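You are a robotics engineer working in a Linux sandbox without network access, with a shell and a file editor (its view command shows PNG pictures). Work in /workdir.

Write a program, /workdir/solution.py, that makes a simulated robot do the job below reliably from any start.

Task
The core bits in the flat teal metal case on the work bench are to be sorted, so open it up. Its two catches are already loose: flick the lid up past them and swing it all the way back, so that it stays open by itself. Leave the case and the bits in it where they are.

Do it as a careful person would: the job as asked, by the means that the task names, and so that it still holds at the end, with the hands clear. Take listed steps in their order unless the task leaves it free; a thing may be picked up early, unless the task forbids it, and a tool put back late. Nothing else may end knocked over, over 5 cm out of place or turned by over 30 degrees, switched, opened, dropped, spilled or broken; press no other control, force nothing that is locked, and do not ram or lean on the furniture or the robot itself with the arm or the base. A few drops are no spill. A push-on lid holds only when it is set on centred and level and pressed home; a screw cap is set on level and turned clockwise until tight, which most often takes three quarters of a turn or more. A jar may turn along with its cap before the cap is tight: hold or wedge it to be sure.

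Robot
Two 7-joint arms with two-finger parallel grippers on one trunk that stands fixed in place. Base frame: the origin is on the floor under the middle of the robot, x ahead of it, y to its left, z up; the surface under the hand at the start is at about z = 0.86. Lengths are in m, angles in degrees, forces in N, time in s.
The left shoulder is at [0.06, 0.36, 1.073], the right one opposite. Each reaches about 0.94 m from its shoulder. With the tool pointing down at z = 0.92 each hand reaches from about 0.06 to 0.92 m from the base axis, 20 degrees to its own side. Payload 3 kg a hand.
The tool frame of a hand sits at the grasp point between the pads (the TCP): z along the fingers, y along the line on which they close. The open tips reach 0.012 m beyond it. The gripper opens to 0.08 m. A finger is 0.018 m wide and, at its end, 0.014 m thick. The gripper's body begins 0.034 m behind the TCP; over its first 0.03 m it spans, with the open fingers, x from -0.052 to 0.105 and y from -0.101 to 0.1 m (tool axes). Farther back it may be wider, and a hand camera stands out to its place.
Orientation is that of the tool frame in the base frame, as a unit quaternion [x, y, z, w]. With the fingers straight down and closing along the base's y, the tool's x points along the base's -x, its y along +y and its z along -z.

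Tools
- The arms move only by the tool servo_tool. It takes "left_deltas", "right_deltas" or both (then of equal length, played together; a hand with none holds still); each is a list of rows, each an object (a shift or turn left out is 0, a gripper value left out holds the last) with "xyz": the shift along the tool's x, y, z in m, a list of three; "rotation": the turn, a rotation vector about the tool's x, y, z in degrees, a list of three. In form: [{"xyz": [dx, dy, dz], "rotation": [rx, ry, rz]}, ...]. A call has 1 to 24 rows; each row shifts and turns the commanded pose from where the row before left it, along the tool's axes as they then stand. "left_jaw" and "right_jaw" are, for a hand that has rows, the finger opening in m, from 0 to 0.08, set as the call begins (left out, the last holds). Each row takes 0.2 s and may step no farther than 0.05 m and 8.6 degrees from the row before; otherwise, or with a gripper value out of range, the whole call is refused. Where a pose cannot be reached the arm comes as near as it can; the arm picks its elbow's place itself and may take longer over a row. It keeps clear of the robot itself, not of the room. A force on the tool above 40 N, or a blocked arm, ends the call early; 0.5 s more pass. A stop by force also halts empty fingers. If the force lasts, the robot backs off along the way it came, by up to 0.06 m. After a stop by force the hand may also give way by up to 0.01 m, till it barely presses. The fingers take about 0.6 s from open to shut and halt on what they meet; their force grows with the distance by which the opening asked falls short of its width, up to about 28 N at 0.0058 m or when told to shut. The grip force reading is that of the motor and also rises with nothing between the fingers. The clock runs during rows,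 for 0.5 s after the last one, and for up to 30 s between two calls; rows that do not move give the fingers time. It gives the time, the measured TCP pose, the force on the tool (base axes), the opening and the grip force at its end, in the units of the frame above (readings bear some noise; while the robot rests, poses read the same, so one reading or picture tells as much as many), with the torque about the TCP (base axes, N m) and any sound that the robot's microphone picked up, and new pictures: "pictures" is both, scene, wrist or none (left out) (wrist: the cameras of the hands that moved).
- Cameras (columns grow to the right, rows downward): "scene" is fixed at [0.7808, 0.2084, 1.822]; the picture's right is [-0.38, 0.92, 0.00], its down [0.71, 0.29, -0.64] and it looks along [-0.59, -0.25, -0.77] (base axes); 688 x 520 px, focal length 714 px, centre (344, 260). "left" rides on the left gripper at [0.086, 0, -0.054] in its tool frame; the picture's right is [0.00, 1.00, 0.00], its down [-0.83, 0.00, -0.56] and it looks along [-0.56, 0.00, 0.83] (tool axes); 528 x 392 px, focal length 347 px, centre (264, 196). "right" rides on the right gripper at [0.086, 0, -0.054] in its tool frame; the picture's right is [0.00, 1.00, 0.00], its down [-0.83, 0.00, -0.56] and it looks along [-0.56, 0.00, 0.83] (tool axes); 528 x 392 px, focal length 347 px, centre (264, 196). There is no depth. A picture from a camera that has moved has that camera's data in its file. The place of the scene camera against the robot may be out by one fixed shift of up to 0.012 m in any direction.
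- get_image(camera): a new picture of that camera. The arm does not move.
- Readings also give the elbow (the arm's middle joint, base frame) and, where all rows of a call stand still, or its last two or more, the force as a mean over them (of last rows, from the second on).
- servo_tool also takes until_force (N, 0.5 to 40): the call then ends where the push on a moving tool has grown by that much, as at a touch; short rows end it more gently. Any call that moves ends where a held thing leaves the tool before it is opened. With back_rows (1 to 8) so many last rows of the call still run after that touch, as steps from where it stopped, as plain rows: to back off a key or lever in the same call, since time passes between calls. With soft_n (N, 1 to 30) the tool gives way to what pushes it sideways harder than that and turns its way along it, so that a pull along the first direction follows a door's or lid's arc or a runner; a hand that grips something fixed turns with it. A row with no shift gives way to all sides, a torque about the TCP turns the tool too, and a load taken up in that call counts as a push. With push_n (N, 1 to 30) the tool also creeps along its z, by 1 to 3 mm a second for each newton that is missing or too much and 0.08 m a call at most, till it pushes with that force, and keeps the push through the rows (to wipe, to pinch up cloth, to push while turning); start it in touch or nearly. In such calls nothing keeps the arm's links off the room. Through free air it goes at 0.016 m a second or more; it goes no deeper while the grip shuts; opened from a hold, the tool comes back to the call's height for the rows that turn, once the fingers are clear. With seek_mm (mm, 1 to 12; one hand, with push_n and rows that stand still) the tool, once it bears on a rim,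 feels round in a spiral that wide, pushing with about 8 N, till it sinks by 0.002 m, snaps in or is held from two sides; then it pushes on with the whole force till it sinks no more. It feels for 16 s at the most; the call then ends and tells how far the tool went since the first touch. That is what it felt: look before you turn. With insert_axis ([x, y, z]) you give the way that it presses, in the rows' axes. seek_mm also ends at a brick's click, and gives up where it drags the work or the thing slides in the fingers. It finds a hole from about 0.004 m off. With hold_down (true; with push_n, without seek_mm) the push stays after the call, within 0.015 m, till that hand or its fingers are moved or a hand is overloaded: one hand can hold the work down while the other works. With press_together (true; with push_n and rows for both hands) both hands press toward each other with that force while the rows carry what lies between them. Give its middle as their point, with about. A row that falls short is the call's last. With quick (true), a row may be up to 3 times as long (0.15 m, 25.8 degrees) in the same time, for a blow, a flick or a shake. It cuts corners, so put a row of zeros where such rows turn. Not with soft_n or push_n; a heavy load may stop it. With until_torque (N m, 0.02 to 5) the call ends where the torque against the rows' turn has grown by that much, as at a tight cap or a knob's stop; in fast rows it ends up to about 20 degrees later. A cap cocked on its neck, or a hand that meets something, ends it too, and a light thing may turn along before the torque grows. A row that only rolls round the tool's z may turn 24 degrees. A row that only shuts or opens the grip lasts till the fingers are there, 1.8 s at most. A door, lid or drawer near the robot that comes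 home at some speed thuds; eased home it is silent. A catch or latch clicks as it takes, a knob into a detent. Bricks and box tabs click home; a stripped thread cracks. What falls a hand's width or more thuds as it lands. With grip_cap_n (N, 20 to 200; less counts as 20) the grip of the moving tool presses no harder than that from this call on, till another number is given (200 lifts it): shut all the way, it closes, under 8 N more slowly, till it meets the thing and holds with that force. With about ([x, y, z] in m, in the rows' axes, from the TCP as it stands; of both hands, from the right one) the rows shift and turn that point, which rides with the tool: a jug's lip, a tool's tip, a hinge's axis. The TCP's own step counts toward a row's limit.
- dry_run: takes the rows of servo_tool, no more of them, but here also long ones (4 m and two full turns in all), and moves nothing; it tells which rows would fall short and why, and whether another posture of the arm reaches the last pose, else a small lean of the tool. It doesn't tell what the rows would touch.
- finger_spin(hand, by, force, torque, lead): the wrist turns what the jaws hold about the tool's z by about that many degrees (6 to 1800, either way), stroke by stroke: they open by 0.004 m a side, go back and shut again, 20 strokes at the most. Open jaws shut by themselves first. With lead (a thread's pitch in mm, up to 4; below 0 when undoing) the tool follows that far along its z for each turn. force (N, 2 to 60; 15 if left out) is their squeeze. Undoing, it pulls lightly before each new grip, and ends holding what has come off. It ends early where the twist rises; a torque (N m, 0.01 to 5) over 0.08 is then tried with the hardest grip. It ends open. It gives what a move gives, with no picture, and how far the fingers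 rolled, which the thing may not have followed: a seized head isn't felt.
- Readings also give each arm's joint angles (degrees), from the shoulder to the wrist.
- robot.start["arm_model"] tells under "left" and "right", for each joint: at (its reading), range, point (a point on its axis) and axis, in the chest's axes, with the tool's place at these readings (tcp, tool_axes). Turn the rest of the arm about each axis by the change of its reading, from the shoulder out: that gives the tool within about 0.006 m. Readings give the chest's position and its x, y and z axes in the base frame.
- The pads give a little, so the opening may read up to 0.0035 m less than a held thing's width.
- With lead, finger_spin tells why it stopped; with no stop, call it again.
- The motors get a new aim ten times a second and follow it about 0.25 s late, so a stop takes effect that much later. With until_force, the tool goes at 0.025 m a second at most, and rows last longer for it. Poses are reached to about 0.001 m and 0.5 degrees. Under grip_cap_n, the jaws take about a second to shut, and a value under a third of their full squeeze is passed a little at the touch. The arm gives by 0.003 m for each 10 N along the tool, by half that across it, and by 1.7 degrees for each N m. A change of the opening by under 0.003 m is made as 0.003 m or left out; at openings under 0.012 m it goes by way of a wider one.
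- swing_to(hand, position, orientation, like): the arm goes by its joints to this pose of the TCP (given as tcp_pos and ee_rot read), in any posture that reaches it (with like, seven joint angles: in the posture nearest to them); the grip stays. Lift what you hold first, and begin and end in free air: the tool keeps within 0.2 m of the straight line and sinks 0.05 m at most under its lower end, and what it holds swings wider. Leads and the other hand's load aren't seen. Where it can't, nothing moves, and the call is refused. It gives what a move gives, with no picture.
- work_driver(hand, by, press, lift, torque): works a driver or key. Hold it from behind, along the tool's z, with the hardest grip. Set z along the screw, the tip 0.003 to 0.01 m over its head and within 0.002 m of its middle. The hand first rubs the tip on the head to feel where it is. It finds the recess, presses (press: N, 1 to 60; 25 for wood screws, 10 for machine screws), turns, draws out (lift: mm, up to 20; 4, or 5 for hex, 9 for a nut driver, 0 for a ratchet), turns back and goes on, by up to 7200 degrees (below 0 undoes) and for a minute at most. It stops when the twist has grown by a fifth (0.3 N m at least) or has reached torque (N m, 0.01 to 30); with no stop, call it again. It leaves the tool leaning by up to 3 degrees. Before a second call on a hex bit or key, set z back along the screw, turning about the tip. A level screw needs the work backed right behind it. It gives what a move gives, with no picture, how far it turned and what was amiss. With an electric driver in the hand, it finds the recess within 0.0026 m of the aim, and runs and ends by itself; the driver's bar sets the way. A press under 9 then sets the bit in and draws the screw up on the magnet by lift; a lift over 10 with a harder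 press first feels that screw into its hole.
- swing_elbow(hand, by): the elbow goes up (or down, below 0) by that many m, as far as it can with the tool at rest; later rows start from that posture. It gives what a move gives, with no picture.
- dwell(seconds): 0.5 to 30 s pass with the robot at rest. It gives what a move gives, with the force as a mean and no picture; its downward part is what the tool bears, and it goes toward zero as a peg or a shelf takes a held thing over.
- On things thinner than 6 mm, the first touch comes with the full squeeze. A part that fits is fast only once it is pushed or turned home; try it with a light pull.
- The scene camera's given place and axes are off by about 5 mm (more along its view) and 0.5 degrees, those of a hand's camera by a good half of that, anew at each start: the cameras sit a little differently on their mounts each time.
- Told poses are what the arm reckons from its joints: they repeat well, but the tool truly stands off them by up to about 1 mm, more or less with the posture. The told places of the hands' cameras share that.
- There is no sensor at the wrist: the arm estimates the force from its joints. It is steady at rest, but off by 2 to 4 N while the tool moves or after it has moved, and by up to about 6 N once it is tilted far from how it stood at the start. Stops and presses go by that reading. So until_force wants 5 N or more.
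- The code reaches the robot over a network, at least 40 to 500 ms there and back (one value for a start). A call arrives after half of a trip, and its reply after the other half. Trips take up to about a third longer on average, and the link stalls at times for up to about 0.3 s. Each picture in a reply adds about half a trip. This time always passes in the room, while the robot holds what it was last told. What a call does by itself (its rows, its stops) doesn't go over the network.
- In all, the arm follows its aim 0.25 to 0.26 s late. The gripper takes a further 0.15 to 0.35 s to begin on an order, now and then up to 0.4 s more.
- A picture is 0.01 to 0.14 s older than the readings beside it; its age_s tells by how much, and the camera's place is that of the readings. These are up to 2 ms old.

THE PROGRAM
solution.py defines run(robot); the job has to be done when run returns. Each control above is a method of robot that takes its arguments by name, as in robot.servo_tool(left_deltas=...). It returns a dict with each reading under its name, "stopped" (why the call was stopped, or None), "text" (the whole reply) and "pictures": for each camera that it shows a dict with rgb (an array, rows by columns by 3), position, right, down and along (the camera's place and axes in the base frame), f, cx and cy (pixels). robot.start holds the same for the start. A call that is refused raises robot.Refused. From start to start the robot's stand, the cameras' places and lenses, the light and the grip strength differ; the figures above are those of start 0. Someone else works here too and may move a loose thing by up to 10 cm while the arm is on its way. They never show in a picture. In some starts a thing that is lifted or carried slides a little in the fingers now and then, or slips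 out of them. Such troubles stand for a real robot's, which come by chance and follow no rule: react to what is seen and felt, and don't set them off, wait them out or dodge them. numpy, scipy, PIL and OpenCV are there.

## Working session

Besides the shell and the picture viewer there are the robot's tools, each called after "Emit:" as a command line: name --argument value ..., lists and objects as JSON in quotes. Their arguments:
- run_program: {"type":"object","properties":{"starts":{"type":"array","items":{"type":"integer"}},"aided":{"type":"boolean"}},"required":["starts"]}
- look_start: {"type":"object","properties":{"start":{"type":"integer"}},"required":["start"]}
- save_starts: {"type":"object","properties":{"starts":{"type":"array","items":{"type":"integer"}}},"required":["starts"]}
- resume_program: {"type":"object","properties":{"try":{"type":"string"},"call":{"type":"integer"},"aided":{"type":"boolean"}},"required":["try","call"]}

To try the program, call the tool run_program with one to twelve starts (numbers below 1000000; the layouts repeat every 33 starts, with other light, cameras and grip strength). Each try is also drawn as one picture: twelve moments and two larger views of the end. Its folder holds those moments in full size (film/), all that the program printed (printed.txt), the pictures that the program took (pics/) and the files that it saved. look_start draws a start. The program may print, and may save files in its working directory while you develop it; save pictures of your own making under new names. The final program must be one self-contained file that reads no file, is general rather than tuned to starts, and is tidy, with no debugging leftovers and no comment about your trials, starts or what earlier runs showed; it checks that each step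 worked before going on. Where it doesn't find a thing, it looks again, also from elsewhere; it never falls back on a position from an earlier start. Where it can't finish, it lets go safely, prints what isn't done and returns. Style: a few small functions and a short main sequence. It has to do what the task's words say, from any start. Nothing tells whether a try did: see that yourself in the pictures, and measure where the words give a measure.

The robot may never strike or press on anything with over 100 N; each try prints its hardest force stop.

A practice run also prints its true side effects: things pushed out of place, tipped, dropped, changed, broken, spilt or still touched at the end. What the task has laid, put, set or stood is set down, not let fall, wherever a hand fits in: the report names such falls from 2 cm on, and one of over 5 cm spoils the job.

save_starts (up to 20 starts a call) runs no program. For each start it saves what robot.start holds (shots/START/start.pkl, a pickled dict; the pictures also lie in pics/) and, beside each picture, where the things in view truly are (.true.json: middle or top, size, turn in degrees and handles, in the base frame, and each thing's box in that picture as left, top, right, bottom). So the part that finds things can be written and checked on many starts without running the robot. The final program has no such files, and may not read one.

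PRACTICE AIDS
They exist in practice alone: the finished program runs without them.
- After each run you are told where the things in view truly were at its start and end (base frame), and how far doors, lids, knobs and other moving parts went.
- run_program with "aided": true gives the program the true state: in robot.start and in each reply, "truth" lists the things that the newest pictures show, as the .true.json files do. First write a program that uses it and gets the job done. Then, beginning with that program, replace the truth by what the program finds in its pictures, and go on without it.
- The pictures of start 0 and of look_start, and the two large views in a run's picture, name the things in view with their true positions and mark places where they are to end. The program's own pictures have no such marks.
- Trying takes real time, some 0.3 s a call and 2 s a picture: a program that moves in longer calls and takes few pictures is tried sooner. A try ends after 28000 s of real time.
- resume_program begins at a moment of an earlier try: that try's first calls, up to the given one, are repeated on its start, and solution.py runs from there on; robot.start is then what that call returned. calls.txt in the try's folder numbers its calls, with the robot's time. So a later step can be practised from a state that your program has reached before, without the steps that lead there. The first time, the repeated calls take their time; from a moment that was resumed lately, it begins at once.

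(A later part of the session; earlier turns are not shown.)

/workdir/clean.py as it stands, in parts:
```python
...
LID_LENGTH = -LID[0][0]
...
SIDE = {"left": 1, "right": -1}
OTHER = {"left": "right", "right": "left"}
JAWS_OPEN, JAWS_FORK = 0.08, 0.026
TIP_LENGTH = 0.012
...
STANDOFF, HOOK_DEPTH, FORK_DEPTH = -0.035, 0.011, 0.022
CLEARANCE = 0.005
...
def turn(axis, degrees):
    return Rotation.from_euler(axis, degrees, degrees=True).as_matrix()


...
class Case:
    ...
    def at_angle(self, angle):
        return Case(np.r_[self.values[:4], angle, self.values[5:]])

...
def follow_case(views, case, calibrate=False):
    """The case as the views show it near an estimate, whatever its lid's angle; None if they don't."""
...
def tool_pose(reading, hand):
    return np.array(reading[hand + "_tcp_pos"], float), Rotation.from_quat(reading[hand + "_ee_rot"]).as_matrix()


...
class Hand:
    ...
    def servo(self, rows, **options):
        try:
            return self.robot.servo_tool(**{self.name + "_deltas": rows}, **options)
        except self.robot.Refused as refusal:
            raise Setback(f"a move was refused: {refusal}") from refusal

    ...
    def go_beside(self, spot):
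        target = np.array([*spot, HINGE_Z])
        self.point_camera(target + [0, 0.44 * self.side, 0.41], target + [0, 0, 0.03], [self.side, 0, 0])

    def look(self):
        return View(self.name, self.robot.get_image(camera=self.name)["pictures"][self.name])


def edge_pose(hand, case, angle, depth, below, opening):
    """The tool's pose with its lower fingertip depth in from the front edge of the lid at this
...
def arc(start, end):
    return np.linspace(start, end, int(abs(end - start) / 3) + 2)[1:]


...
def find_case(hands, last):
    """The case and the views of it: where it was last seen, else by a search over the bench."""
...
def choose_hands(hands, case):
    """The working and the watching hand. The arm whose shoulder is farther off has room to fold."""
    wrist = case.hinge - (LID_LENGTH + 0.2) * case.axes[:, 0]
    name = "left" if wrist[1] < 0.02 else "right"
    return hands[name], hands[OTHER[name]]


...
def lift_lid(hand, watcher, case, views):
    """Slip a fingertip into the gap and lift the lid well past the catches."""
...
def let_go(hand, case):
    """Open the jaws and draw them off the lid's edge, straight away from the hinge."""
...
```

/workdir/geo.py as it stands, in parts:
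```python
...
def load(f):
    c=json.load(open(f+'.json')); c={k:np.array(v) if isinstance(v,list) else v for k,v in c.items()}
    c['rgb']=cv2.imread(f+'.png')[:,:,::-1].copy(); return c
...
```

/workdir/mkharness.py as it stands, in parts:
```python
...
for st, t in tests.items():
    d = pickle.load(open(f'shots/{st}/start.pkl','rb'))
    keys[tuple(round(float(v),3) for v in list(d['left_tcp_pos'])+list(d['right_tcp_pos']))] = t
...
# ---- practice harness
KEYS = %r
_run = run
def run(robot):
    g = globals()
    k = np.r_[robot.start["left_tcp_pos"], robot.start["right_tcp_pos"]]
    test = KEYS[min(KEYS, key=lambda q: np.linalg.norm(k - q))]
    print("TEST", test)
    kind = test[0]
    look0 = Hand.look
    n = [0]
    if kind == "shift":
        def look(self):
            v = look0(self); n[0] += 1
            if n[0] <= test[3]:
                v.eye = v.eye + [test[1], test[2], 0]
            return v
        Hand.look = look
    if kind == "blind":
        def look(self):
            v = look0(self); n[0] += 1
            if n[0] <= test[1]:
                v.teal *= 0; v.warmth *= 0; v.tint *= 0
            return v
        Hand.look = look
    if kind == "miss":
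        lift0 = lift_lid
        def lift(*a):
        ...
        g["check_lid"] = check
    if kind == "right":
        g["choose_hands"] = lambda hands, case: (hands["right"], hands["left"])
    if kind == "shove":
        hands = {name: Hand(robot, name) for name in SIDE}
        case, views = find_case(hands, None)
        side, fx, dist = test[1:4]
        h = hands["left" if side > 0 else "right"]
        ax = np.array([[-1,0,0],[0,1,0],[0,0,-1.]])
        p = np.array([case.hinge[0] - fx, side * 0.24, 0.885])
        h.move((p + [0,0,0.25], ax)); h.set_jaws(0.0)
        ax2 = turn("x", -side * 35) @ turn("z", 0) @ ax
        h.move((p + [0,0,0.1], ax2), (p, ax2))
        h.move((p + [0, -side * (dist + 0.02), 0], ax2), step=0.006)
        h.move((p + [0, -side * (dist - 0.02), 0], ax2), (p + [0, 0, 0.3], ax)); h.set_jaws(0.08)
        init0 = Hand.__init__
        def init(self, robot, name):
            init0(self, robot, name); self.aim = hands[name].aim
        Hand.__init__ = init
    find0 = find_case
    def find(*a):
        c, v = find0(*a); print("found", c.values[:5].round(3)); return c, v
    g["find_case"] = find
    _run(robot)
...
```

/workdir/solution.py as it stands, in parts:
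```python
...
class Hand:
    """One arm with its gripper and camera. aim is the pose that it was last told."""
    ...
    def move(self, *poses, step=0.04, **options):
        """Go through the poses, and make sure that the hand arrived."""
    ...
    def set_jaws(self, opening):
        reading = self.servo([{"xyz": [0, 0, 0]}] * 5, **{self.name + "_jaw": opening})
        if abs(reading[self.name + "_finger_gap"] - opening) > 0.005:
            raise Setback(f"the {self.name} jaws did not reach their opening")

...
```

View /workdir/m.png

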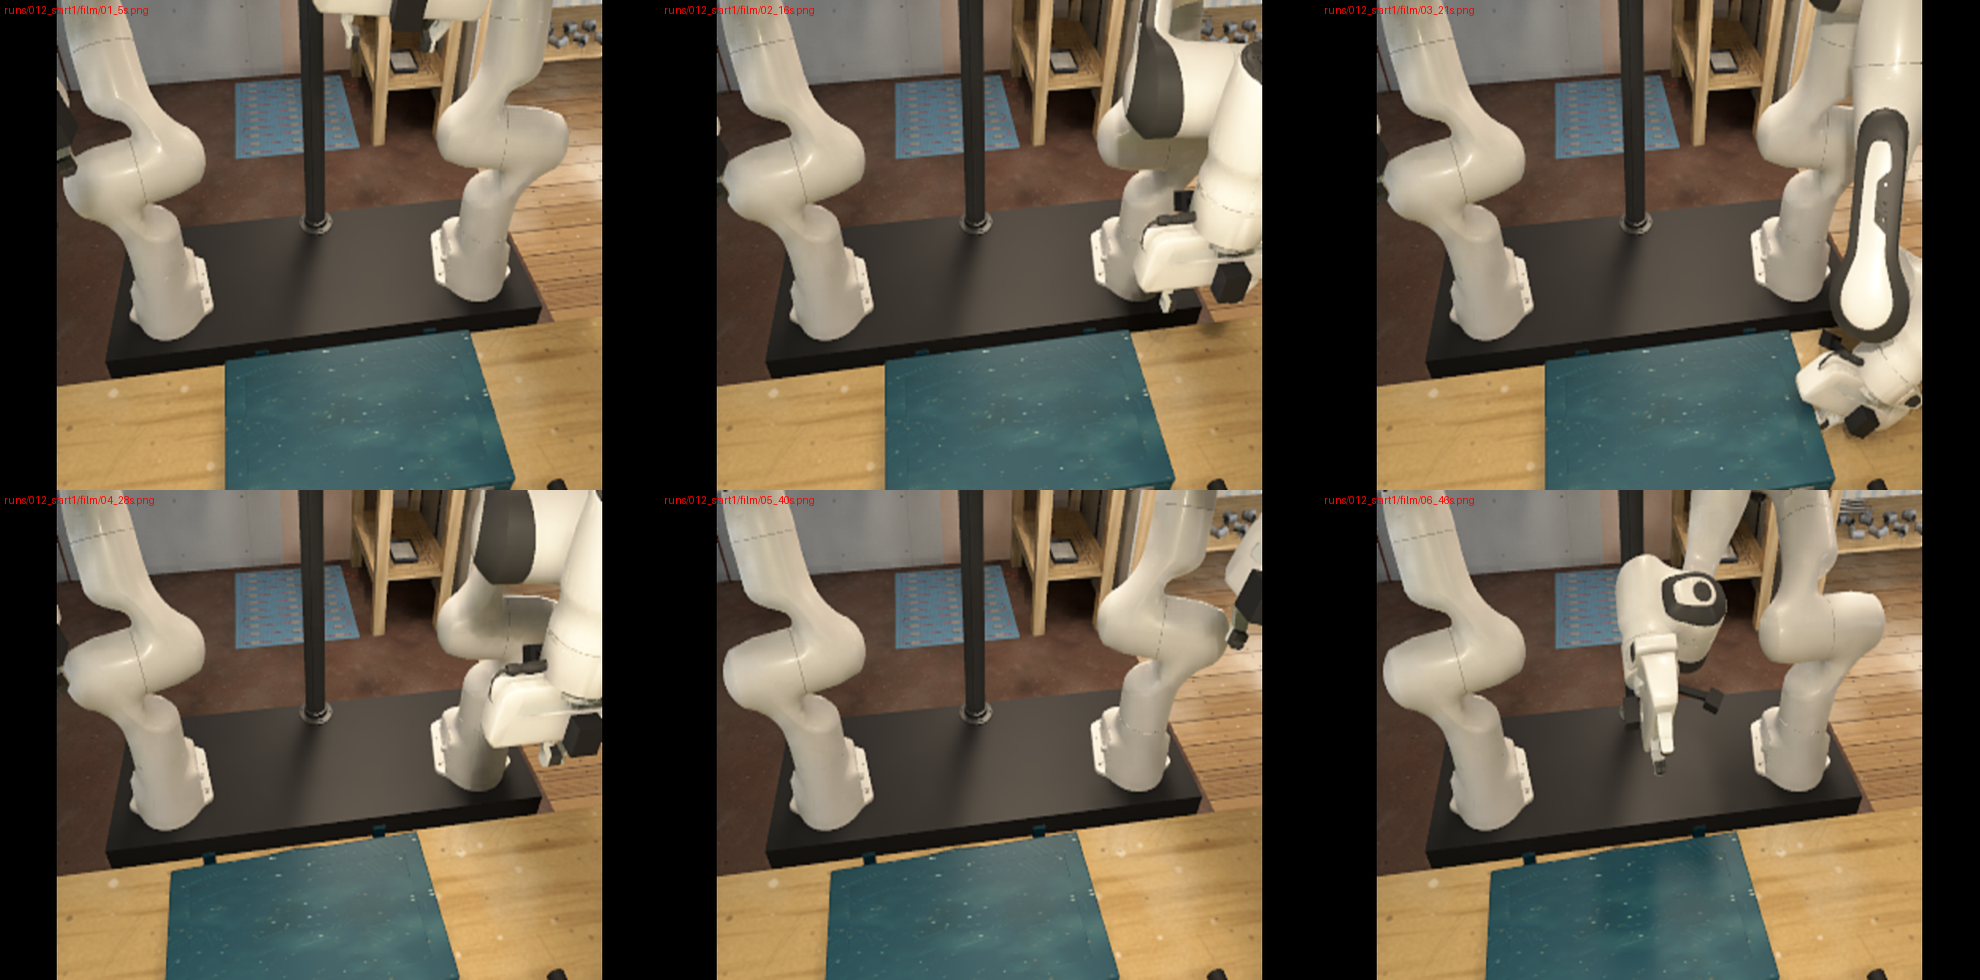

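```bash
cd /workdir && python3 - <<'EOF'
s=open('mkharness.py').read()
a=s.index('        ax = np.array([[-1,0,0]'); b=s.index('        init0 = Hand.__init__')
s=s[:a]+'''        t = np.radians(55)
        z = np.array([0, -side*np.sin(t), -np.cos(t)]); x = np.array([0, -side*np.cos(t), np.sin(t)])
        if np.dot(h.aim[1][:,0], x) < 0: print("flip needed", h.aim[1][:,0].round(2))
        ax = np.column_stack([x, np.cross(z, x), z])
        p = np.array([case.hinge[0] - fx, side * 0.24, 0.90])
        home = h.aim
        h.set_jaws(0.0)
        h.move((p + [0,0,0.15], ax))
        h.move((p, ax), until_force=15)
        h.move((p + [0, -side * (dist + 0.02), 0], ax), step=0.005)
        h.move((p + [0, -side * (dist - 0.03), 0], ax), (p + [0, 0, 0.15], ax), home); h.set_jaws(0.08)
'''+s[b:]
open('mkharness.py','w').write(s)
EOF
python3 mkharness.py '{"1":["shove",1,0.11,0.09],"7":["shove",-1,0.11,0.09],"2":["shove",1,0.19,0.05],"14":["shove",-1,0.19,0.05]}' && python3 -c "import ast;ast.parse(open('solution.py').read())"
```

```text
(no output)
```

Emit:
run_program --starts '[1]'

```text
start 1: the program crashed; ended at 21 s after 10 calls; force stops 0; side effects: none; picture: runs/013_start1/film.png
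truly, at the start (base frame, m): drill bit case lid middle [0.48, 0.0, 0.942], turned to 6.2 degrees (shut 0.0, open 105.0)
truly, at the end (base frame, m): drill bit case lid middle [0.48, 0.0, 0.942], turned to 6.2 degrees (shut 0.0, open 105.0); drill bit case left catch middle [0.351, 0.148, 0.907], turned to 25.0 degrees (shut 0.0, open 80.0); damp meter button middle [0.642, 0.29, 0.891], slid to -0.0 (shut 0.0, open 0.003); stud finder button middle [0.642, 0.19, 0.891], slid to -0.0 (shut 0.0, open 0.003); damp meter middle [0.646, 0.29, 0.874], turned -90.0 degrees; stud finder middle [0.65, 0.19, 0.874], turned -90.0 degrees; laser measure middle [0.65, 0.39, 0.874], turned -90.0 degrees; drill bit case middle [0.48, 0.0, 0.892], turned -90.0 degrees; carpenter's pencil middle [0.68, 0.09, 0.863], turned -180.0 degrees; levelling wedge middle [0.66, 0.045, 0.868], turned -180.0 degrees; drill bit case handle middle [0.335, -0.001, 0.885], turned to 22.4 degrees (shut -60.0, open 25.0); battery release catch middle [0.67, 0.53, 0.996], turned to -0.0 degrees (shut 0.0, open 12.0); battery pack middle [0.67, 0.57, 0.994], turned -90.0 degrees; palm sander middle [0.67, 0.57, 0.915], turned -90.0 degrees; battery release catch middle [0.864, 0.33, 0.907], turned to -0.0 degrees (shut 0.0, open 12.0); battery pack middle [0.864, 0.37, 0.905], turned -90.0 degrees
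truly, parts that move: drill bit case lid turns from 0 (shut) to 105 (open) degrees: 6.2 at the start, 6.2 to 6.2 on the way, 6.2 at the end; laser measure button slides from 0 (shut) to 3 (open) mm: -0 at the start, -0 to -0 on the way, -0 at the end; damp meter button slides from 0 (shut) to 3 (open) mm: -0 at the start, -0 to -0 on the way, -0 at the end; battery release catch turns from 0 (shut) to 12 (open) degrees: -0 at the start, -0 to -0 on the way, -0 at the end; drill bit case left catch turns from 0 (shut) to 80 (open) degrees: 25 at the start, 25 to 25 on the way, 25 at the end; stud finder button slides from 0 (shut) to 3 (open) mm: -0 at the start, -0 to -0 on the way, -0 at the end; drill bit case handle turns from -60 (shut) to 25 (open) degrees: 22.4 at the start, 22.4 to 22.4 on the way, 22.4 at the end; battery release catch turns from 0 (shut) to 12 (open) degrees: -0 at the start, -0 to -0 on the way, -0 at the end
TEST ['shove', 1, 0.11, 0.09]
flip needed [-0.    0.97 -0.26]
Traceback (most recent call last):
  File "solution.py", line 486, in run
    h.move((p + [0,0,0.15], ax))
    ~~~~~~^^^^^^^^^^^^^^^^^^^^^^
  File "solution.py", line 270, in move
    raise Setback(f"the {self.name} hand fell short")
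<run_path>.Setback: the left hand fell short
```

```bash
cd /workdir && sed -i 's/t = np.radians(55)/t = np.radians(38)/; s/x = np.array(\[0, -side\*np.cos(t), np.sin(t)\])/x = np.array([0, side*np.cos(t), -np.sin(t)])/; s/side \* 0.24, 0.90\]/side * 0.25, 0.913]/; s/(dist + 0.02)/(dist + 0.03)/' mkharness.py && python3 mkharness.py '{"1":["shove",1,0.11,0.09],"7":["shove",-1,0.11,0.09],"2":["shove",1,0.18,0.05],"14":["shove",-1,0.18,0.05]}' && python3 -c "import ast;ast.parse(open('solution.py').read())"
```

```text
(no output)
```

Emit:
run_program --starts '[1]'

```text
start 1: the program ran to its end; ended at 175 s after 87 calls; force stops 0; side effects: pencil was pushed out of place; case was pushed out of place; wedge was pushed out of place; grout sponge was pushed out of place; picture: runs/014_start1/film.png
truly, at the start (base frame, m): drill bit case lid middle [0.48, 0.0, 0.942], turned to 6.2 degrees (shut 0.0, open 105.0)
truly, at the end (base frame, m): drill bit case lid middle [0.612, -0.083, 1.031], turned to 71.5 degrees (shut 0.0, open 105.0); sprayer pump middle [0.96, -0.52, 1.129], slid to -0.0 (shut 0.0, open 0.055); sprayer head middle [0.972, -0.534, 1.048], turned -90.0 degrees; tape measure middle [0.634, -0.352, 0.893], turned -172.0 degrees; sprayer trigger middle [1.01, -0.52, 1.062], slid to -0.0 (shut 0.0, open 0.005); sponge middle [0.622, -0.291, 0.876]; thread tape middle [0.74, -0.32, 0.868], turned -180.0 degrees
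truly, parts that move: drill bit case lid turns from 0 (shut) to 105 (open) degrees: 6.2 at the start, 6.1 to 71.5 on the way, 71.5 at the end; laser measure button slides from 0 (shut) to 3 (open) mm: -0 at the start, -0 to -0 on the way, -0 at the end; damp meter button slides from 0 (shut) to 3 (open) mm: -0 at the start, -0 to -0 on the way, -0 at the end; battery release catch turns from 0 (shut) to 12 (open) degrees: -0 at the start, -0 to -0 on the way, -0 at the end; drill bit case left catch turns from 0 (shut) to 80 (open) degrees: 25 at the start, 25 to 25.1 on the way, 25.1 at the end; stud finder button slides from 0 (shut) to 3 (open) mm: -0 at the start, -0 to -0 on the way, -0 at the end; drill bit case handle turns from -60 (shut) to 25 (open) degrees: 22.4 at the start, 22.4 to 22.7 on the way, 22.7 at the end; battery release catch turns from 0 (shut) to 12 (open) degrees: -0 at the start, -0 to -0 on the way, -0 at the end
TEST ['shove', 1, 0.11, 0.09]
found [ 0.592 -0.083  0.924  1.534  6.034]
Setback: the left hand fell short.
Setback: the left hand fell short.
Setback: the left hand fell short.
Setback: the left hand fell short.
Setback: the left hand fell short.
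Not done: the lid was not seen all the way back.
```

View /workdir/runs/014_start1/film.png

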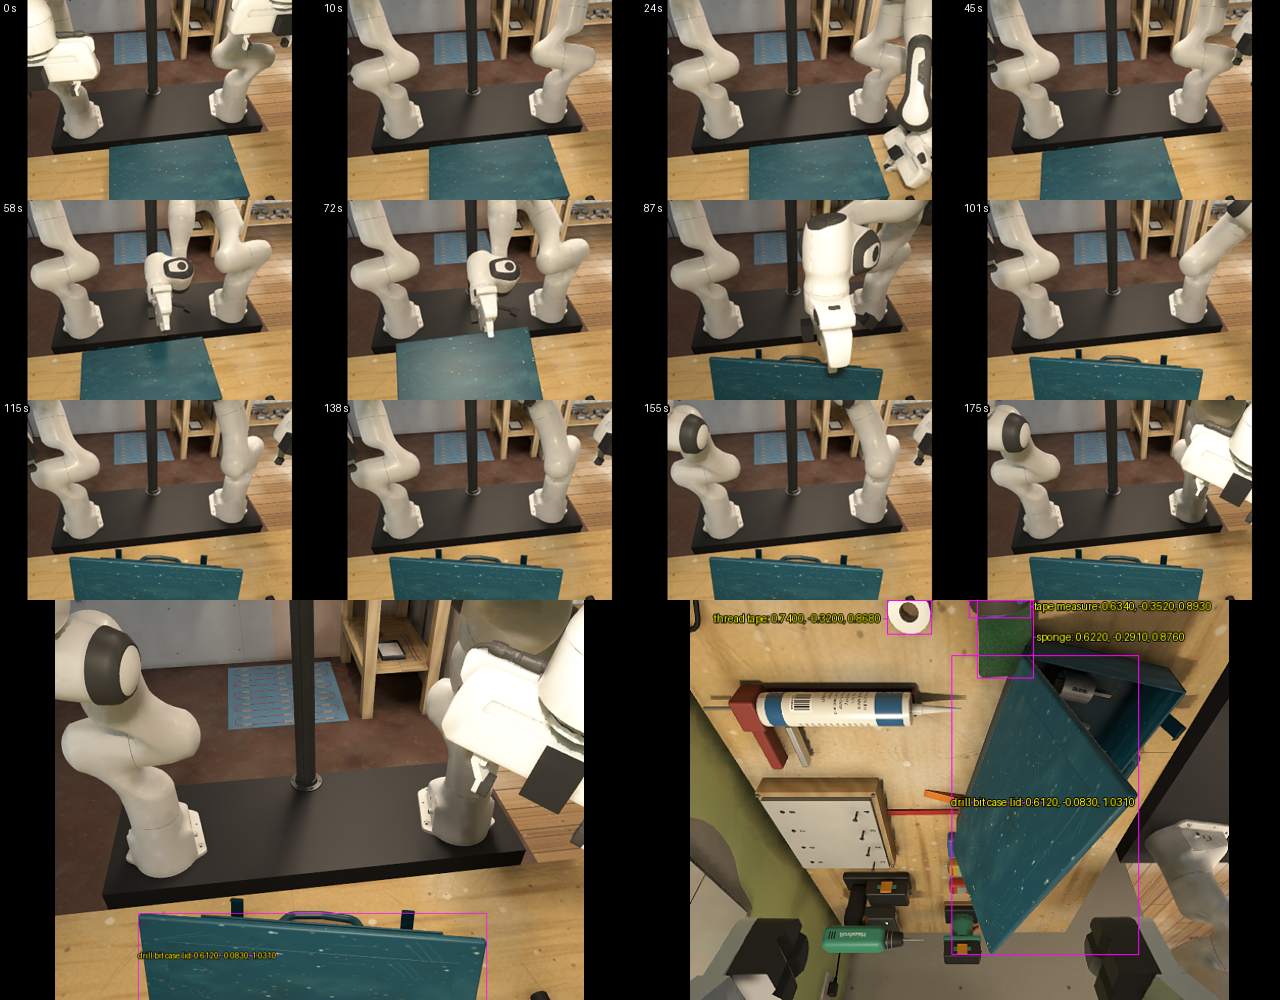

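```bash
cd /workdir && cp clean.py solution.py; cat runs/014_start1/calls.txt | tr '\n' ';'; ls runs/014_start1/pics/*.png; cat kin.py
```

```text
1 3.4 s servo_tool;2 5.3 s servo_tool;3 5.5 s get_image;4 9.2 s servo_tool;5 10.5 s servo_tool;6 10.6 s get_image;7 10.9 s get_image;8 14.6 s servo_tool;9 16.8 s servo_tool;10 23.7 s servo_tool;11 29.2 s servo_tool;12 30.3 s servo_tool;13 34.1 s servo_tool;14 36.4 s servo_tool;15 37.6 s servo_tool;16 41.1 s servo_tool;17 41.3 s get_image;18 45.0 s servo_tool;19 46.5 s servo_tool;20 46.6 s get_image;21 46.9 s get_image;22 50.5 s servo_tool;23 50.7 s get_image;24 55.0 s servo_tool;25 55.2 s get_image;26 58.2 s servo_tool;27 58.3 s get_image;28 61.6 s servo_tool;29 66.2 s servo_tool;30 66.3 s get_image;31 69.0 s servo_tool;32 71.5 s servo_tool;33 81.5 s servo_tool;34 85.1 s servo_tool;35 87.2 s servo_tool;36 89.6 s servo_tool;37 90.7 s servo_tool;38 90.9 s get_image;39 91.2 s get_image;40 93.2 s servo_tool;41 96.8 s servo_tool;42 97.0 s get_image;43 100.8 s servo_tool;44 103.3 s servo_tool;45 103.4 s get_image;46 103.7 s get_image;47 105.8 s servo_tool;48 108.1 s servo_tool;49 110.9 s servo_tool;50 113.0 s servo_tool;51 113.2 s get_image;52 113.4 s get_image;53 115.5 s servo_tool;54 119.0 s servo_tool;55 119.1 s get_image;56 122.8 s servo_tool;57 125.2 s servo_tool;58 125.4 s get_image;59 125.7 s get_image;60 127.9 s servo_tool;61 130.2 s servo_tool;62 133.0 s servo_tool;63 135.1 s servo_tool;64 135.3 s get_image;65 135.5 s get_image;66 137.6 s servo_tool;67 141.1 s servo_tool;68 141.3 s get_image;69 145.0 s servo_tool;70 147.4 s servo_tool;71 147.6 s get_image;72 147.8 s get_image;73 150.0 s servo_tool;74 152.5 s servo_tool;75 155.1 s servo_tool;76 157.1 s servo_tool;77 157.3 s get_image;78 157.6 s get_image;79 159.6 s servo_tool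;80 163.1 s servo_tool;81 163.3 s get_image;82 167.0 s servo_tool;83 169.6 s servo_tool;84 169.8 s get_image;85 170.1 s get_image;86 172.2 s servo_tool;87 174.5 s servo_tool;runs/014_start1/pics/000_left.png
runs/014_start1/pics/000_right.png
runs/014_start1/pics/000_scene.png
runs/014_start1/pics/004_left.png
runs/014_start1/pics/008_left.png
runs/014_start1/pics/009_right.png
runs/014_start1/pics/023_left.png
runs/014_start1/pics/027_left.png
runs/014_start1/pics/028_right.png
runs/014_start1/pics/031_left.png
runs/014_start1/pics/033_right.png
runs/014_start1/pics/036_right.png
runs/014_start1/pics/040_right.png
runs/014_start1/pics/051_left.png
runs/014_start1/pics/052_right.png
runs/014_start1/pics/056_left.png
runs/014_start1/pics/060_left.png
runs/014_start1/pics/061_right.png
runs/014_start1/pics/067_left.png
runs/014_start1/pics/068_right.png
runs/014_start1/pics/072_left.png
runs/014_start1/pics/076_left.png
runs/014_start1/pics/077_right.png
runs/014_start1/pics/083_left.png
runs/014_start1/pics/084_right.png
runs/014_start1/pics/088_left.png
runs/014_start1/pics/092_left.png
runs/014_start1/pics/093_right.png
runs/014_start1/pics/099_left.png
runs/014_start1/pics/100_right.png
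runs/014_start1/pics/103_left.png
runs/014_start1/pics/107_left.png
runs/014_start1/pics/108_right.png
import pickle,numpy as np
from scipy.spatial.transform import Rotation as Rot
from lib import frame
S=pickle.load(open('/workdir/shots/0/start.pkl','rb'))
def rot(a,t):
    K=np.array([[0,-a[2],a[1]],[a[2],0,-a[0]],[-a[1],a[0],0]]);return np.eye(3)+np.sin(t)*K+(1-np.cos(t))*K@K
class K:
    def __init__(s,h):
        m=S['arm_model'][h]; s.at=np.radians(m['at']); s.rng=np.radians(m['range']); s.pt=np.array(m['point'])+[0,0,1.073]
        s.ax=np.array(m['axis']); s.ax/=np.linalg.norm(s.ax,axis=1)[:,None]; s.tcp=np.array(m['tcp'])+[0,0,1.073]; s.R=np.array(m['tool_axes']).T
    def fk(s,q):
        R=np.eye(3);t=np.zeros(3);P=[];A=[]
        for i in range(7):
            P.append(R@s.pt[i]+t);A.append(R@s.ax[i])
            Q=rot(s.ax[i],q[i]-s.at[i]); t=t+R@(s.pt[i]-Q@s.pt[i]);R=R@Q
        return R@s.tcp+t,R@s.R,np.array(P),np.array(A)
    def ik(s,p,R,q,it=60,null=0.1):
        q=q.copy(); mid=s.rng.mean(1); half=(s.rng[:,1]-s.rng[:,0])/2
        for k in range(it):
            p0,R0,P,A=s.fk(q)
            e=np.r_[p-p0,0.3*Rot.from_matrix(R@R0.T).as_rotvec()]
            J=np.vstack([np.cross(A,p0-P).T,0.3*A.T])
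            Ji=J.T@np.linalg.inv(J@J.T+1e-4*np.eye(6))
            m1=np.maximum(q-s.rng[:,0],0.02);m2=np.maximum(s.rng[:,1]-q,0.02)
            g=np.clip(0.03*(1/m1**2-1/m2**2),-1,1)
            dq=Ji@e+(null*(np.eye(7)-Ji@J)@g if k<it-8 else 0)
            dq*=min(1,0.3/max(np.abs(dq).max(),1e-9))
            q=np.clip(q+dq,s.rng[:,0],s.rng[:,1])
        return q,np.linalg.norm(e),np.degrees(np.minimum(q-s.rng[:,0],s.rng[:,1]-q).min())
```

```bash
cd /workdir && cat > diag_tail.py <<'EOF'


# ---- practice harness
def run(robot):
    np.set_printoptions(suppress=True, precision=3, linewidth=200)
    st = dict(robot.start)
    st["pictures"] = {h: robot.get_image(camera=h)["pictures"][h] for h in SIDE}
    class R:
        start = st; Refused = robot.Refused
        def __getattr__(s, k): return getattr(robot, k)
    hands = {name: Hand(R(), name) for name in SIDE}
    case, views = find_case(hands, None)
    print("found", case.values[:5])
    hand, watcher = choose_hands(hands, case)
    if HAND: hand, watcher = hands[HAND], hands[OTHER[HAND]]
    case = lift_lid(hand, watcher, case, views)
    hand.move(edge_pose(hand, case, case.angle, FORK_DEPTH, CLEARANCE, JAWS_FORK), until_force=15)
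    hand.set_jaws(JAWS_FORK)
    seen = case
    for a in range(36, 106, 9):
        goal = edge_pose(hand, case, a, FORK_DEPTH, 0, JAWS_FORK)
        try:
            hand.move(*[edge_pose(hand, case, b, FORK_DEPTH, 0, JAWS_FORK) for b in (a-6, a-3, a)], until_force=18)
        except Setback as e: print(e)
        r = hand.servo([{"xyz":[0,0,0]}]*2)
        p, ax = tool_pose(r, hand.name)
        s = follow_case([watcher.look()], seen)
        seen = s or seen
        print(a, "err", (p-goal[0])*1000, "F", r[hand.name+"_force"], "q", r[hand.name+"_joint angles"], "case", None if s is None else s.values[:5])
HAND = None
EOF
cat clean.py diag_tail.py > solution.py
```

```text
(no output)
```

Emit:
resume_program --try "runs/014_start1" --call 14

```text
start 1: the program ran to its end; ended at 103 s after 44 calls; force stops 0; side effects: case was pushed out of place; grout sponge was pushed out of place; case lid is still touched; picture: runs/015_start1/film.png
truly, at the start (base frame, m): drill bit case lid middle [0.48, 0.0, 0.942], turned to 6.2 degrees (shut 0.0, open 105.0)
truly, at the end (base frame, m): drill bit case lid middle [0.616, -0.082, 1.033], turned to 97.8 degrees (shut 0.0, open 105.0); 30 mm diamond core bit middle [0.483, 0.0, 0.878], turned -179.0 degrees; 38 mm diamond core bit middle [0.484, -0.062, 0.882], turned -179.0 degrees; 22 mm diamond core bit middle [0.482, 0.061, 0.874], turned -179.0 degrees; drill bit case middle [0.485, -0.085, 0.892], turned -89.0 degrees; board screw 4 middle [0.87, 0.02, 0.932], slid to 0.0 (shut 0.0, open 0.02); 22 mm diamond core bit middle [0.485, -0.119, 0.874], turned -179.0 degrees; stud finder middle [0.65, 0.19, 0.874], turned -90.0 degrees; 30 mm diamond core bit middle [0.486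, -0.18, 0.878], turned -179.0 degrees; drill bit case left catch middle [0.353, 0.061, 0.907], turned to 25.2 degrees (shut 0.0, open 80.0); 38 mm diamond core bit middle [0.487, -0.242, 0.882], turned -179.0 degrees; loaded sealant cartridge middle [0.82, -0.19, 0.888], turned 180.0 degrees; sponge middle [0.621, -0.287, 0.877]; damp meter middle [0.646, 0.29, 0.874], turned -90.0 degrees; drill bit case handle middle [0.34, -0.087, 0.885], turned to 23.0 degrees (shut -60.0, open 25.0); sealant gun trigger middle [0.941, -0.118, 0.882], turned to -0.0 degrees (shut 0.0, open 19.0)
truly, parts that move: drill bit case lid turns from 0 (shut) to 105 (open) degrees: 6.2 at the start, 6.1 to 97.8 on the way, 97.8 at the end; battery release catch turns from 0 (shut) to 12 (open) degrees: -0 at the start, -0 to -0 on the way, -0 at the end; laser measure button slides from 0 (shut) to 3 (open) mm: -0 at the start, -0 to -0 on the way, -0 at the end; damp meter button slides from 0 (shut) to 3 (open) mm: -0 at the start, -0 to -0 on the way, -0 at the end; drill bit case left catch turns from 0 (shut) to 80 (open) degrees: 25 at the start, 25 to 25.2 on the way, 25.2 at the end; stud finder button slides from 0 (shut) to 3 (open) mm: -0 at the start, -0 to -0 on the way, -0 at the end; sander switch turns from 0 (shut) to 50 (open) degrees: -0 at the start, -0 to -0 on the way, -0 at the end; board screw 1 slides from 0 (shut) to 20 (open) mm: 0 at the start, 0 to 0 on the way, 0 at the end
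found [ 0.592 -0.083  0.924  1.541  6.02 ]
36 err [-0.665 -0.449 -2.378] F [-6.4, 0.8, -5.5] q [-24.0, -42.6, 73.4, 149.2, -22.7, 10.9, -10.1] case [ 0.593 -0.083  0.924  1.514 35.293]
45 err [-0.271 -0.345 -2.02 ] F [-4.5, -0.4, -3.9] q [-21.5, -32.7, 67.1, 144.0, -22.3, 17.8, -18.2] case [ 0.593 -0.083  0.924  1.536 44.779]
54 err [-0.765 -0.119 -2.345] F [-5.8, 1.7, -5.1] q [-19.8, -24.2, 62.6, 137.7, -20.7, 25.1, -25.6] case [ 0.593 -0.083  0.924  1.579 53.72 ]
63 err [-1.133 -0.157 -2.453] F [-6.0, 0.4, -4.3] q [-19.8, -16.1, 60.5, 129.9, -18.9, 33.5, -31.9] case [ 0.593 -0.083  0.924  1.599 62.894]
72 err [-1.389 -0.143 -1.743] F [-6.4, 0.9, -3.4] q [-21.5, -6.9, 61.0, 121.2, -19.7, 42.0, -35.7] case [ 0.594 -0.083  0.924  1.43  71.916]
81 err [-1.194 -0.361 -1.527] F [-6.8, 2.0, -1.1] q [-21.1, 5.0, 61.5, 110.9, -24.3, 52.1, -36.4] case [ 0.593 -0.083  0.924  1.443 80.732]
90 err [-0.971 -0.695  0.067] F [-5.0, 1.2, 1.1] q [-18.9, 17.5, 62.1, 99.6, -29.5, 62.6, -36.7] case [ 0.595 -0.083  0.924  0.845 89.225]
99 err [-1.027 -1.225  0.686] F [-5.2, 1.8, 2.6] q [-12.0, 27.7, 58.0, 86.8, -30.9, 72.8, -39.3] case [ 0.595 -0.083  0.924  0.747 98.227]
```

```bash
cd /workdir && cat > solution.py <<'EOF'
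def run(robot):
    print(robot.start["text"])
    robot.get_image(camera="right"); robot.get_image(camera="left")
EOF
```

```text
(no output)
```

Emit:
resume_program --try "runs/014_start1" --call 33

```text
start 1: the program ran to its end; ended at 82 s after 2 calls; force stops 0; side effects: case was pushed out of place; pencil was pushed out of place; wedge was pushed out of place; grout sponge was pushed out of place; case lid is still touched; picture: runs/016_start1/film.png
truly, at the start (base frame, m): drill bit case lid middle [0.48, 0.0, 0.942], turned to 6.2 degrees (shut 0.0, open 105.0)
truly, at the end (base frame, m): drill bit case lid middle [0.612, -0.082, 1.031], turned to 71.4 degrees (shut 0.0, open 105.0); 38 mm diamond core bit middle [0.538, -0.043, 0.882], turned 167.0 degrees; 30 mm diamond core bit middle [0.552, 0.018, 0.878], turned 167.0 degrees; drill bit case middle [0.533, -0.065, 0.892], turned -103.0 degrees; 22 mm diamond core bit middle [0.564, 0.078, 0.874], turned 168.0 degrees; 22 mm diamond core bit middle [0.526, -0.098, 0.874], turned 167.0 degrees; levelling wedge middle [0.709, 0.031, 0.868], turned 168.0 degrees; drill bit case left catch middle [0.439, 0.107, 0.907], turned to 25.1 degrees (shut 0.0, open 80.0); 30 mm diamond core bit middle [0.512, -0.158, 0.878], turned 167.0 degrees; drill bit case handle middle [0.392, -0.034, 0.885], turned to 22.7 degrees (shut -60.0, open 25.0); carpenter's pencil middle [0.755, 0.081, 0.863], turned -179.0 degrees; stud finder middle [0.65, 0.19, 0.874], turned -90.0 degrees; 38 mm diamond core bit middle [0.499, -0.219, 0.882], turned 167.0 degrees; board screw 4 middle [0.87, 0.02, 0.932], slid to 0.0 (shut 0.0, open 0.02); drill bit case right catch middle [0.375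, -0.181, 0.907], turned to 25.1 degrees (shut 0.0, open 80.0); sponge middle [0.622, -0.291, 0.876]
truly, parts that move: drill bit case lid turns from 0 (shut) to 105 (open) degrees: 6.2 at the start, 6.1 to 71.4 on the way, 71.4 at the end; battery release catch turns from 0 (shut) to 12 (open) degrees: -0 at the start, -0 to -0 on the way, -0 at the end; drill bit case right catch turns from 0 (shut) to 80 (open) degrees: 25 at the start, 25 to 25.1 on the way, 25.1 at the end; damp meter button slides from 0 (shut) to 3 (open) mm: -0 at the start, -0 to -0 on the way, -0 at the end; stud finder button slides from 0 (shut) to 3 (open) mm: -0 at the start, -0 to -0 on the way, -0 at the end; drill bit case left catch turns from 0 (shut) to 80 (open) degrees: 25 at the start, 25 to 25.1 on the way, 25.1 at the end; drill bit case handle turns from -60 (shut) to 25 (open) degrees: 22.4 at the start, 22.4 to 22.7 on the way, 22.7 at the end; board screw 4 slides from 0 (shut) to 20 (open) mm: 0 at the start, 0 to 0 on the way, 0 at the end
time: 81.5
left_tcp_pos: [0.5963, -0.0089, 1.1441]
left_ee_rot: [0.694, 0.707, 0.095, 0.099]
left_force: [-11.4, -2.9, 10.7]
left_ft_torque: [-0.23, 0.22, -0.22]
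left_finger_gap: 0.0281
left_grasp_force: 4.6
left_joint angles: [-19.1, 17.5, 62.8, 99.2, -29.1, 63.0, -36.6]
left_elbow: [0.2081, 0.3328, 1.3631]
right_tcp_pos: [0.4784, -0.4308, 1.305]
right_ee_rot: [0.702, -0.701, -0.091, -0.091]
right_force: [-0.5, 1.5, -0.3]
right_ft_torque: [-0.06, 0.02, -0.28]
right_finger_gap: 0.08
right_grasp_force: 0.0
right_joint angles: [18.4, -22.6, -26.7, 105.3, 4.8, 96.8, -96.0]
right_elbow: [0.0209, -0.412, 1.3928]
left joints allow a turn about the tool's z of: [190.0, -160.0]
chest position: [-0.0005, -0.0001, 1.0729]
chest axes: [[1.0, 0.0, 0.0006], [0.0, 1.0, 0.0001], [-0.0006, -0.0001, 1.0]]
```

```bash
cd /workdir && cat > exp_tail.py <<'EOF'


# ---- practice harness
def pose2(hand, case, angle, along, depth, below, pitch, opening):
    axes = case.axes @ turn("y", pitch) @ [[0, 0, 1], [hand.side, 0, 0], [0, hand.side, 0]]
    if pitch > angle and depth > 0:   # the lid's edge rests on the finger's face
        below = below + depth * np.tan(np.radians(pitch - angle))
    tip = case.hinge + case.axes @ turn("y", angle) @ [depth - LID_LENGTH, along, -below]
    return tip - axes @ [0, -hand.side * opening / 2, TIP_LENGTH], axes

def run(robot):
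    np.set_printoptions(suppress=True, precision=1, linewidth=200)
    hands = {name: Hand(robot, name) for name in SIDE}
    case, views = find_case(hands, None)
    hand, watcher = choose_hands(hands, case)
    case = lift_lid(hand, watcher, case, views)
    hand.move(pose2(hand, case, 30, 0, -0.035, 0.005, 30, JAWS_OPEN))
    for name, along, depth, pitch in VARIANTS:
        d = lambda a: np.interp(a, *depth); p = lambda a: np.interp(a, *pitch)
        a0 = case.angle
        hand.move(pose2(hand, case, a0, along, -0.035, 0.005, p(a0), JAWS_FORK)); hand.set_jaws(JAWS_FORK)
        hand.move(pose2(hand, case, a0, along, d(a0), 0.005, p(a0), JAWS_FORK), step=0.01)
        log = []
        start = case
        for lo, hi in ((a0, 66), (66, 90)):
            try:
                hand.move(*[pose2(hand, start, a, along, d(a), 0, p(a), JAWS_FORK) for a in arc(lo, hi)], until_force=18)
            except Setback as e: print(e)
            v = watcher.look()
            case = follow_case([v], case.at_angle(hi)) or case
            log.append(np.r_[(case.hinge - start.hinge)[:2] * 1000, case.yaw - start.yaw, case.angle])
            if np.linalg.norm(case.hinge - start.hinge) > 0.008: break
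        print(name, along, *log)
        a1 = case.angle
        hand.move(pose2(hand, case, a1, along, -0.03, 0.005, p(a1), JAWS_FORK), step=0.01)
        hand.move(pose2(hand, case, a1, 0, -0.03, 0.007, min(a1, 80), JAWS_FORK))
        hand.move(pose2(hand, case, a1, 0, 0.015, 0.007, min(a1, 80), JAWS_FORK), step=0.01)
        hand.move(*[pose2(hand, case, a, 0, 0.015, 0.013, min(a, 80), JAWS_FORK) for a in arc(a1, 30)], step=0.01)
        hand.move(pose2(hand, case, 30, 0, -0.035, 0.007, 30, JAWS_FORK), step=0.01)
        case = follow_case([watcher.look()], case.at_angle(30))
        print("   back", np.r_[(case.hinge - start.hinge)[:2] * 1000, case.yaw - start.yaw, case.angle])
P0 = ([30, 105], [30, 85]); P1 = ([30, 80], [35, 85])
D0 = ([30, 105], [0.022, 0.022]); D1 = ([30, 105], [0.012, 0.012]); D2 = ([30, 45, 105], [0.010, 0.010, 0.030])
EOF
(cat clean.py exp_tail.py; echo 'VARIANTS=[("base",0,D0,P0),("base",0.04,D0,P0),("base",-0.08,D0,P0),("short",0.08,D1,P0),("short",-0.12,D1,P0),("inward",0.12,D2,P0),("inward",-0.16,D2,P0),("lead",0.12,D1,P1),("lead",-0.16,D2,P1)]') > solution.py
```

```text
(no output)
```

Emit:
run_program --starts '[18]'

```text
start 18: the program crashed; ended at 202 s after 88 calls; force stops 0; side effects: none; picture: runs/017_start18/film.png
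truly, at the start (base frame, m): drill bit case lid middle [0.38, 0.0, 0.942], turned to 6.2 degrees (shut 0.0, open 105.0)
truly, at the end (base frame, m): drill bit case lid middle [0.4, 0.001, 0.986], turned to 31.2 degrees (shut 0.0, open 105.0); drill bit case left catch middle [0.254, 0.15, 0.906], turned to 25.5 degrees (shut 0.0, open 80.0); drill bit case handle middle [0.238, 0.003, 0.885], turned to 24.2 degrees (shut -60.0, open 25.0); drill bit case middle [0.382, 0.001, 0.892], turned -91.0 degrees; drill bit case right catch middle [0.251, -0.145, 0.906], turned to 25.5 degrees (shut 0.0, open 80.0); stud finder button middle [0.542, 0.19, 0.891], slid to -0.0 (shut 0.0, open 0.003); 38 mm diamond core bit middle [0.38, -0.156, 0.882], turned 179.0 degrees; levelling wedge middle [0.56, 0.045, 0.868], turned -180.0 degrees; stud finder middle [0.55, 0.19, 0.874], turned -90.0 degrees; damp meter button middle [0.542, 0.29, 0.891], slid to -0.0 (shut 0.0, open 0.003); carpenter's pencil middle [0.58, 0.09, 0.863], turned -180.0 degrees; damp meter middle [0.546, 0.29, 0.874], turned -90.0 degrees; tape measure middle [0.53, -0.33, 0.893], turned -160.0 degrees; laser measure middle [0.55, 0.39, 0.874], turned -90.0 degrees; sponge middle [0.51, -0.211, 0.876]
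truly, parts that move: drill bit case lid turns from 0 (shut) to 105 (open) degrees: 6.2 at the start, 6.2 to 89.9 on the way, 31.2 at the end; battery release catch turns from 0 (shut) to 12 (open) degrees: -0 at the start, -0 to -0 on the way, -0 at the end; laser measure button slides from 0 (shut) to 3 (open) mm: -0 at the start, -0 to -0 on the way, -0 at the end; damp meter button slides from 0 (shut) to 3 (open) mm: -0 at the start, -0 to -0 on the way, -0 at the end; drill bit case handle turns from -60 (shut) to 25 (open) degrees: 22.4 at the start, 22.4 to 24.2 on the way, 24.2 at the end; drill bit case left catch turns from 0 (shut) to 80 (open) degrees: 25 at the start, 25 to 25.5 on the way, 25.5 at the end; drill bit case right catch turns from 0 (shut) to 80 (open) degrees: 25 at the start, 25 to 25.5 on the way, 25.5 at the end; stud finder button slides from 0 (shut) to 3 (open) mm: -0 at the start, -0 to -0 on the way, -0 at the end
base 0 [ 0.1  0.5  0.  65.6] [ 0.4  0.2 -0.1 89.4]
   back [ 0.2  0.1 -0.2 30.2]
base 0.04 [ 0.8 -0.5 -0.1 65.2] [ 1.2 -0.5 -0.3 88.9]
   back [ 0.9 -0.7 -0.3 30.8]
base -0.08 [ 0.2  0.2  0.1 65.5] [ 0.4  0.1 -0.  89. ]
   back [ 0.2  0.1  0.  31. ]
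short 0.08 [ 1.1  0.1 -0.3 65.9] [ 1.3  0.  -0.4 89.1]
   back [ 1.2 -0.2 -0.4 31.4]
short -0.12 [-0.   0.5  0.2 66. ] [ 0.2  0.1  0.  89.2]
   back [-0.3  0.3  0.1 31. ]
Traceback (most recent call last):
  File "solution.py", line 449, in run
    hand.move(pose2(hand, case, a0, along, -0.035, 0.005, p(a0), JAWS_FORK)); hand.set_jaws(JAWS_FORK)
    ~~~~~~~~~^^^^^^^^^^^^^^^^^^^^^^^^^^^^^^^^^^^^^^^^^^^^^^^^^^^^^^^^^^^^^^^
  File "solution.py", line 270, in move
    raise Setback(f"the {self.name} hand fell short")
<run_path>.Setback: the left hand fell short
```

```bash
cd /workdir && (cat clean.py exp_tail.py; echo 'VARIANTS=[("lead+inward",0.14,D2,P1),("lead",0.14,D1,P1),("inward",0.14,D2,P0),("short",0.14,D1,P0),("base",0.08,D0,P0),("base",0.14,D0,P0)]') > solution.py
```

```text
(no output)
```

Emit:
run_program --starts '[1]'

```text
start 1: the program ran to its end; ended at 224 s after 95 calls; force stops 0; side effects: stud finder was pushed out of place; picture: runs/018_start1/film.png
truly, at the start (base frame, m): drill bit case lid middle [0.48, 0.0, 0.942], turned to 6.2 degrees (shut 0.0, open 105.0)
truly, at the end (base frame, m): drill bit case lid middle [0.53, 0.011, 0.987], turned to 31.7 degrees (shut 0.0, open 105.0); drill bit case handle middle [0.369, 0.037, 0.885], turned to 24.2 degrees (shut -60.0, open 25.0); drill bit case left catch middle [0.408, 0.181, 0.906], turned to 25.5 degrees (shut 0.0, open 80.0); drill bit case right catch middle [0.36, -0.111, 0.906], turned to 25.5 degrees (shut 0.0, open 80.0); drill bit case middle [0.512, 0.014, 0.892], turned -99.0 degrees; 38 mm diamond core bit middle [0.486, -0.141, 0.882], turned 171.0 degrees; levelling wedge middle [0.67, 0.043, 0.868], turned 178.0 degrees; sponge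 middle [0.608, -0.213, 0.877]; carpenter's pencil middle [0.712, 0.087, 0.863], turned -180.0 degrees; stud finder button middle [0.7, 0.182, 0.891], slid to -0.0 (shut 0.0, open 0.003); stud finder middle [0.708, 0.181, 0.874], turned -97.0 degrees; damp meter middle [0.646, 0.29, 0.874], turned -90.0 degrees; tape measure middle [0.63, -0.33, 0.893], turned -160.0 degrees
truly, parts that move: drill bit case lid turns from 0 (shut) to 105 (open) degrees: 6.2 at the start, 6.2 to 89.9 on the way, 31.7 at the end; laser measure button slides from 0 (shut) to 3 (open) mm: -0 at the start, -0 to -0 on the way, -0 at the end; damp meter button slides from 0 (shut) to 3 (open) mm: -0 at the start, -0 to -0 on the way, -0 at the end; battery release catch turns from 0 (shut) to 12 (open) degrees: -0 at the start, -0 to -0 on the way, -0 at the end; drill bit case handle turns from -60 (shut) to 25 (open) degrees: 22.4 at the start, 22.4 to 24.2 on the way, 24.2 at the end; drill bit case right catch turns from 0 (shut) to 80 (open) degrees: 25 at the start, 25 to 25.5 on the way, 25.5 at the end; drill bit case left catch turns from 0 (shut) to 80 (open) degrees: 25 at the start, 25 to 25.5 on the way, 25.5 at the end; stud finder button slides from 0 (shut) to 3 (open) mm: -0 at the start, -0 to -0 on the way, -0 at the end
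lead+inward 0.14 [16.9 -1.5 -5.1 52.7]
   back [17.2 -1.5 -5.1 30.9]
lead 0.14 [-0.2  0.2  0.1 66.1] [-0.1  0.  -0.1 89.7]
   back [-0.3 -0.2 -0.1 31. ]
inward 0.14 [ 0.4  0.  -0.1 66.2] [ 0.5 -0.1 -0.3 89.7]
   back [ 0.4  0.1 -0.2 31.2]
short 0.14 [11.7 -1.8 -3.5 47.7]
   back [11.9 -1.8 -3.5 31.2]
base 0.08 [-0.2  0.3  0.  65.9] [ 0.1 -0.  -0.1 89.6]
   back [-0.3  0.2  0.  31.1]
base 0.14 [ 0.8  0.  -0.3 65.6] [ 1.1 -0.3 -0.5 89.1]
   back [ 0.8 -0.1 -0.3 31.7]
```

```bash
cd /workdir && cat > mkexp.py <<'EOF'
import pickle, sys, json
tests = json.loads(sys.argv[1])
keys = {}
for st, t in tests.items():
    d = pickle.load(open(f'shots/{st}/start.pkl','rb'))
    keys[tuple(round(float(v),3) for v in list(d['left_tcp_pos'])+list(d['right_tcp_pos']))] = t
s = open('exp_tail.py').read()
s = s[:s.index('def run(robot):')] + '''
KEYS = %r
def run(robot):
    np.set_printoptions(suppress=True, precision=1, linewidth=200)
    k = np.r_[robot.start["left_tcp_pos"], robot.start["right_tcp_pos"]]
    along, depth, pitch = test = KEYS[min(KEYS, key=lambda q: np.linalg.norm(k - q))]
    print("TEST", test)
    hands = {name: Hand(robot, name) for name in SIDE}
    case, views = find_case(hands, None)
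    hand, watcher = choose_hands(hands, case)
    case = lift_lid(hand, watcher, case, views)
    hand.move(pose2(hand, case, 30, 0, -0.035, 0.005, 30, JAWS_OPEN))
    d = lambda a: np.interp(a, *depth); p = lambda a: np.interp(a, *pitch)
    a0 = case.angle
    hand.move(pose2(hand, case, a0, along, -0.035, 0.005, p(a0), JAWS_FORK)); hand.set_jaws(JAWS_FORK)
    hand.move(pose2(hand, case, a0, along, d(a0), 0.005, p(a0), JAWS_FORK), step=0.01)
    start = case
    for lo, hi in ((a0, 45), (45, 60), (60, 75), (75, 90), (90, 104)):
        try:
            hand.move(*[pose2(hand, start, a, along, d(a), 0, p(a), JAWS_FORK) for a in arc(lo, hi)], until_force=18)
        except Setback as e: print(e)
        case = follow_case([watcher.look()], case.at_angle(hi)) or case
        print(np.r_[(case.hinge - start.hinge)[:2] * 1000, case.yaw - start.yaw, case.angle], end=" ")
        if np.linalg.norm(case.hinge - start.hinge) > 0.008: break
    let_go(hand, case); hand.go_beside(case.middle[:2])
''' % keys
open('solution.py','w').write(open('clean.py').read() + s)
EOF
B='[[30,105],[0.022,0.022]],[[30,105],[30,85]]'; N='[[50,105],[0.012,0.028]],[[30,60,105],[32,62,85]]'; O='[[30,55,105],[0.018,0.010,0.028]],[[30,60,105],[32,62,85]]'
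python3 mkexp.py "{\"1\":[0.11,$B],\"4\":[0.11,$N],\"7\":[0.14,$N],\"10\":[0.11,$O],\"13\":[0.14,$O],\"16\":[0.17,$O]}"
```

```text
(no output)
```

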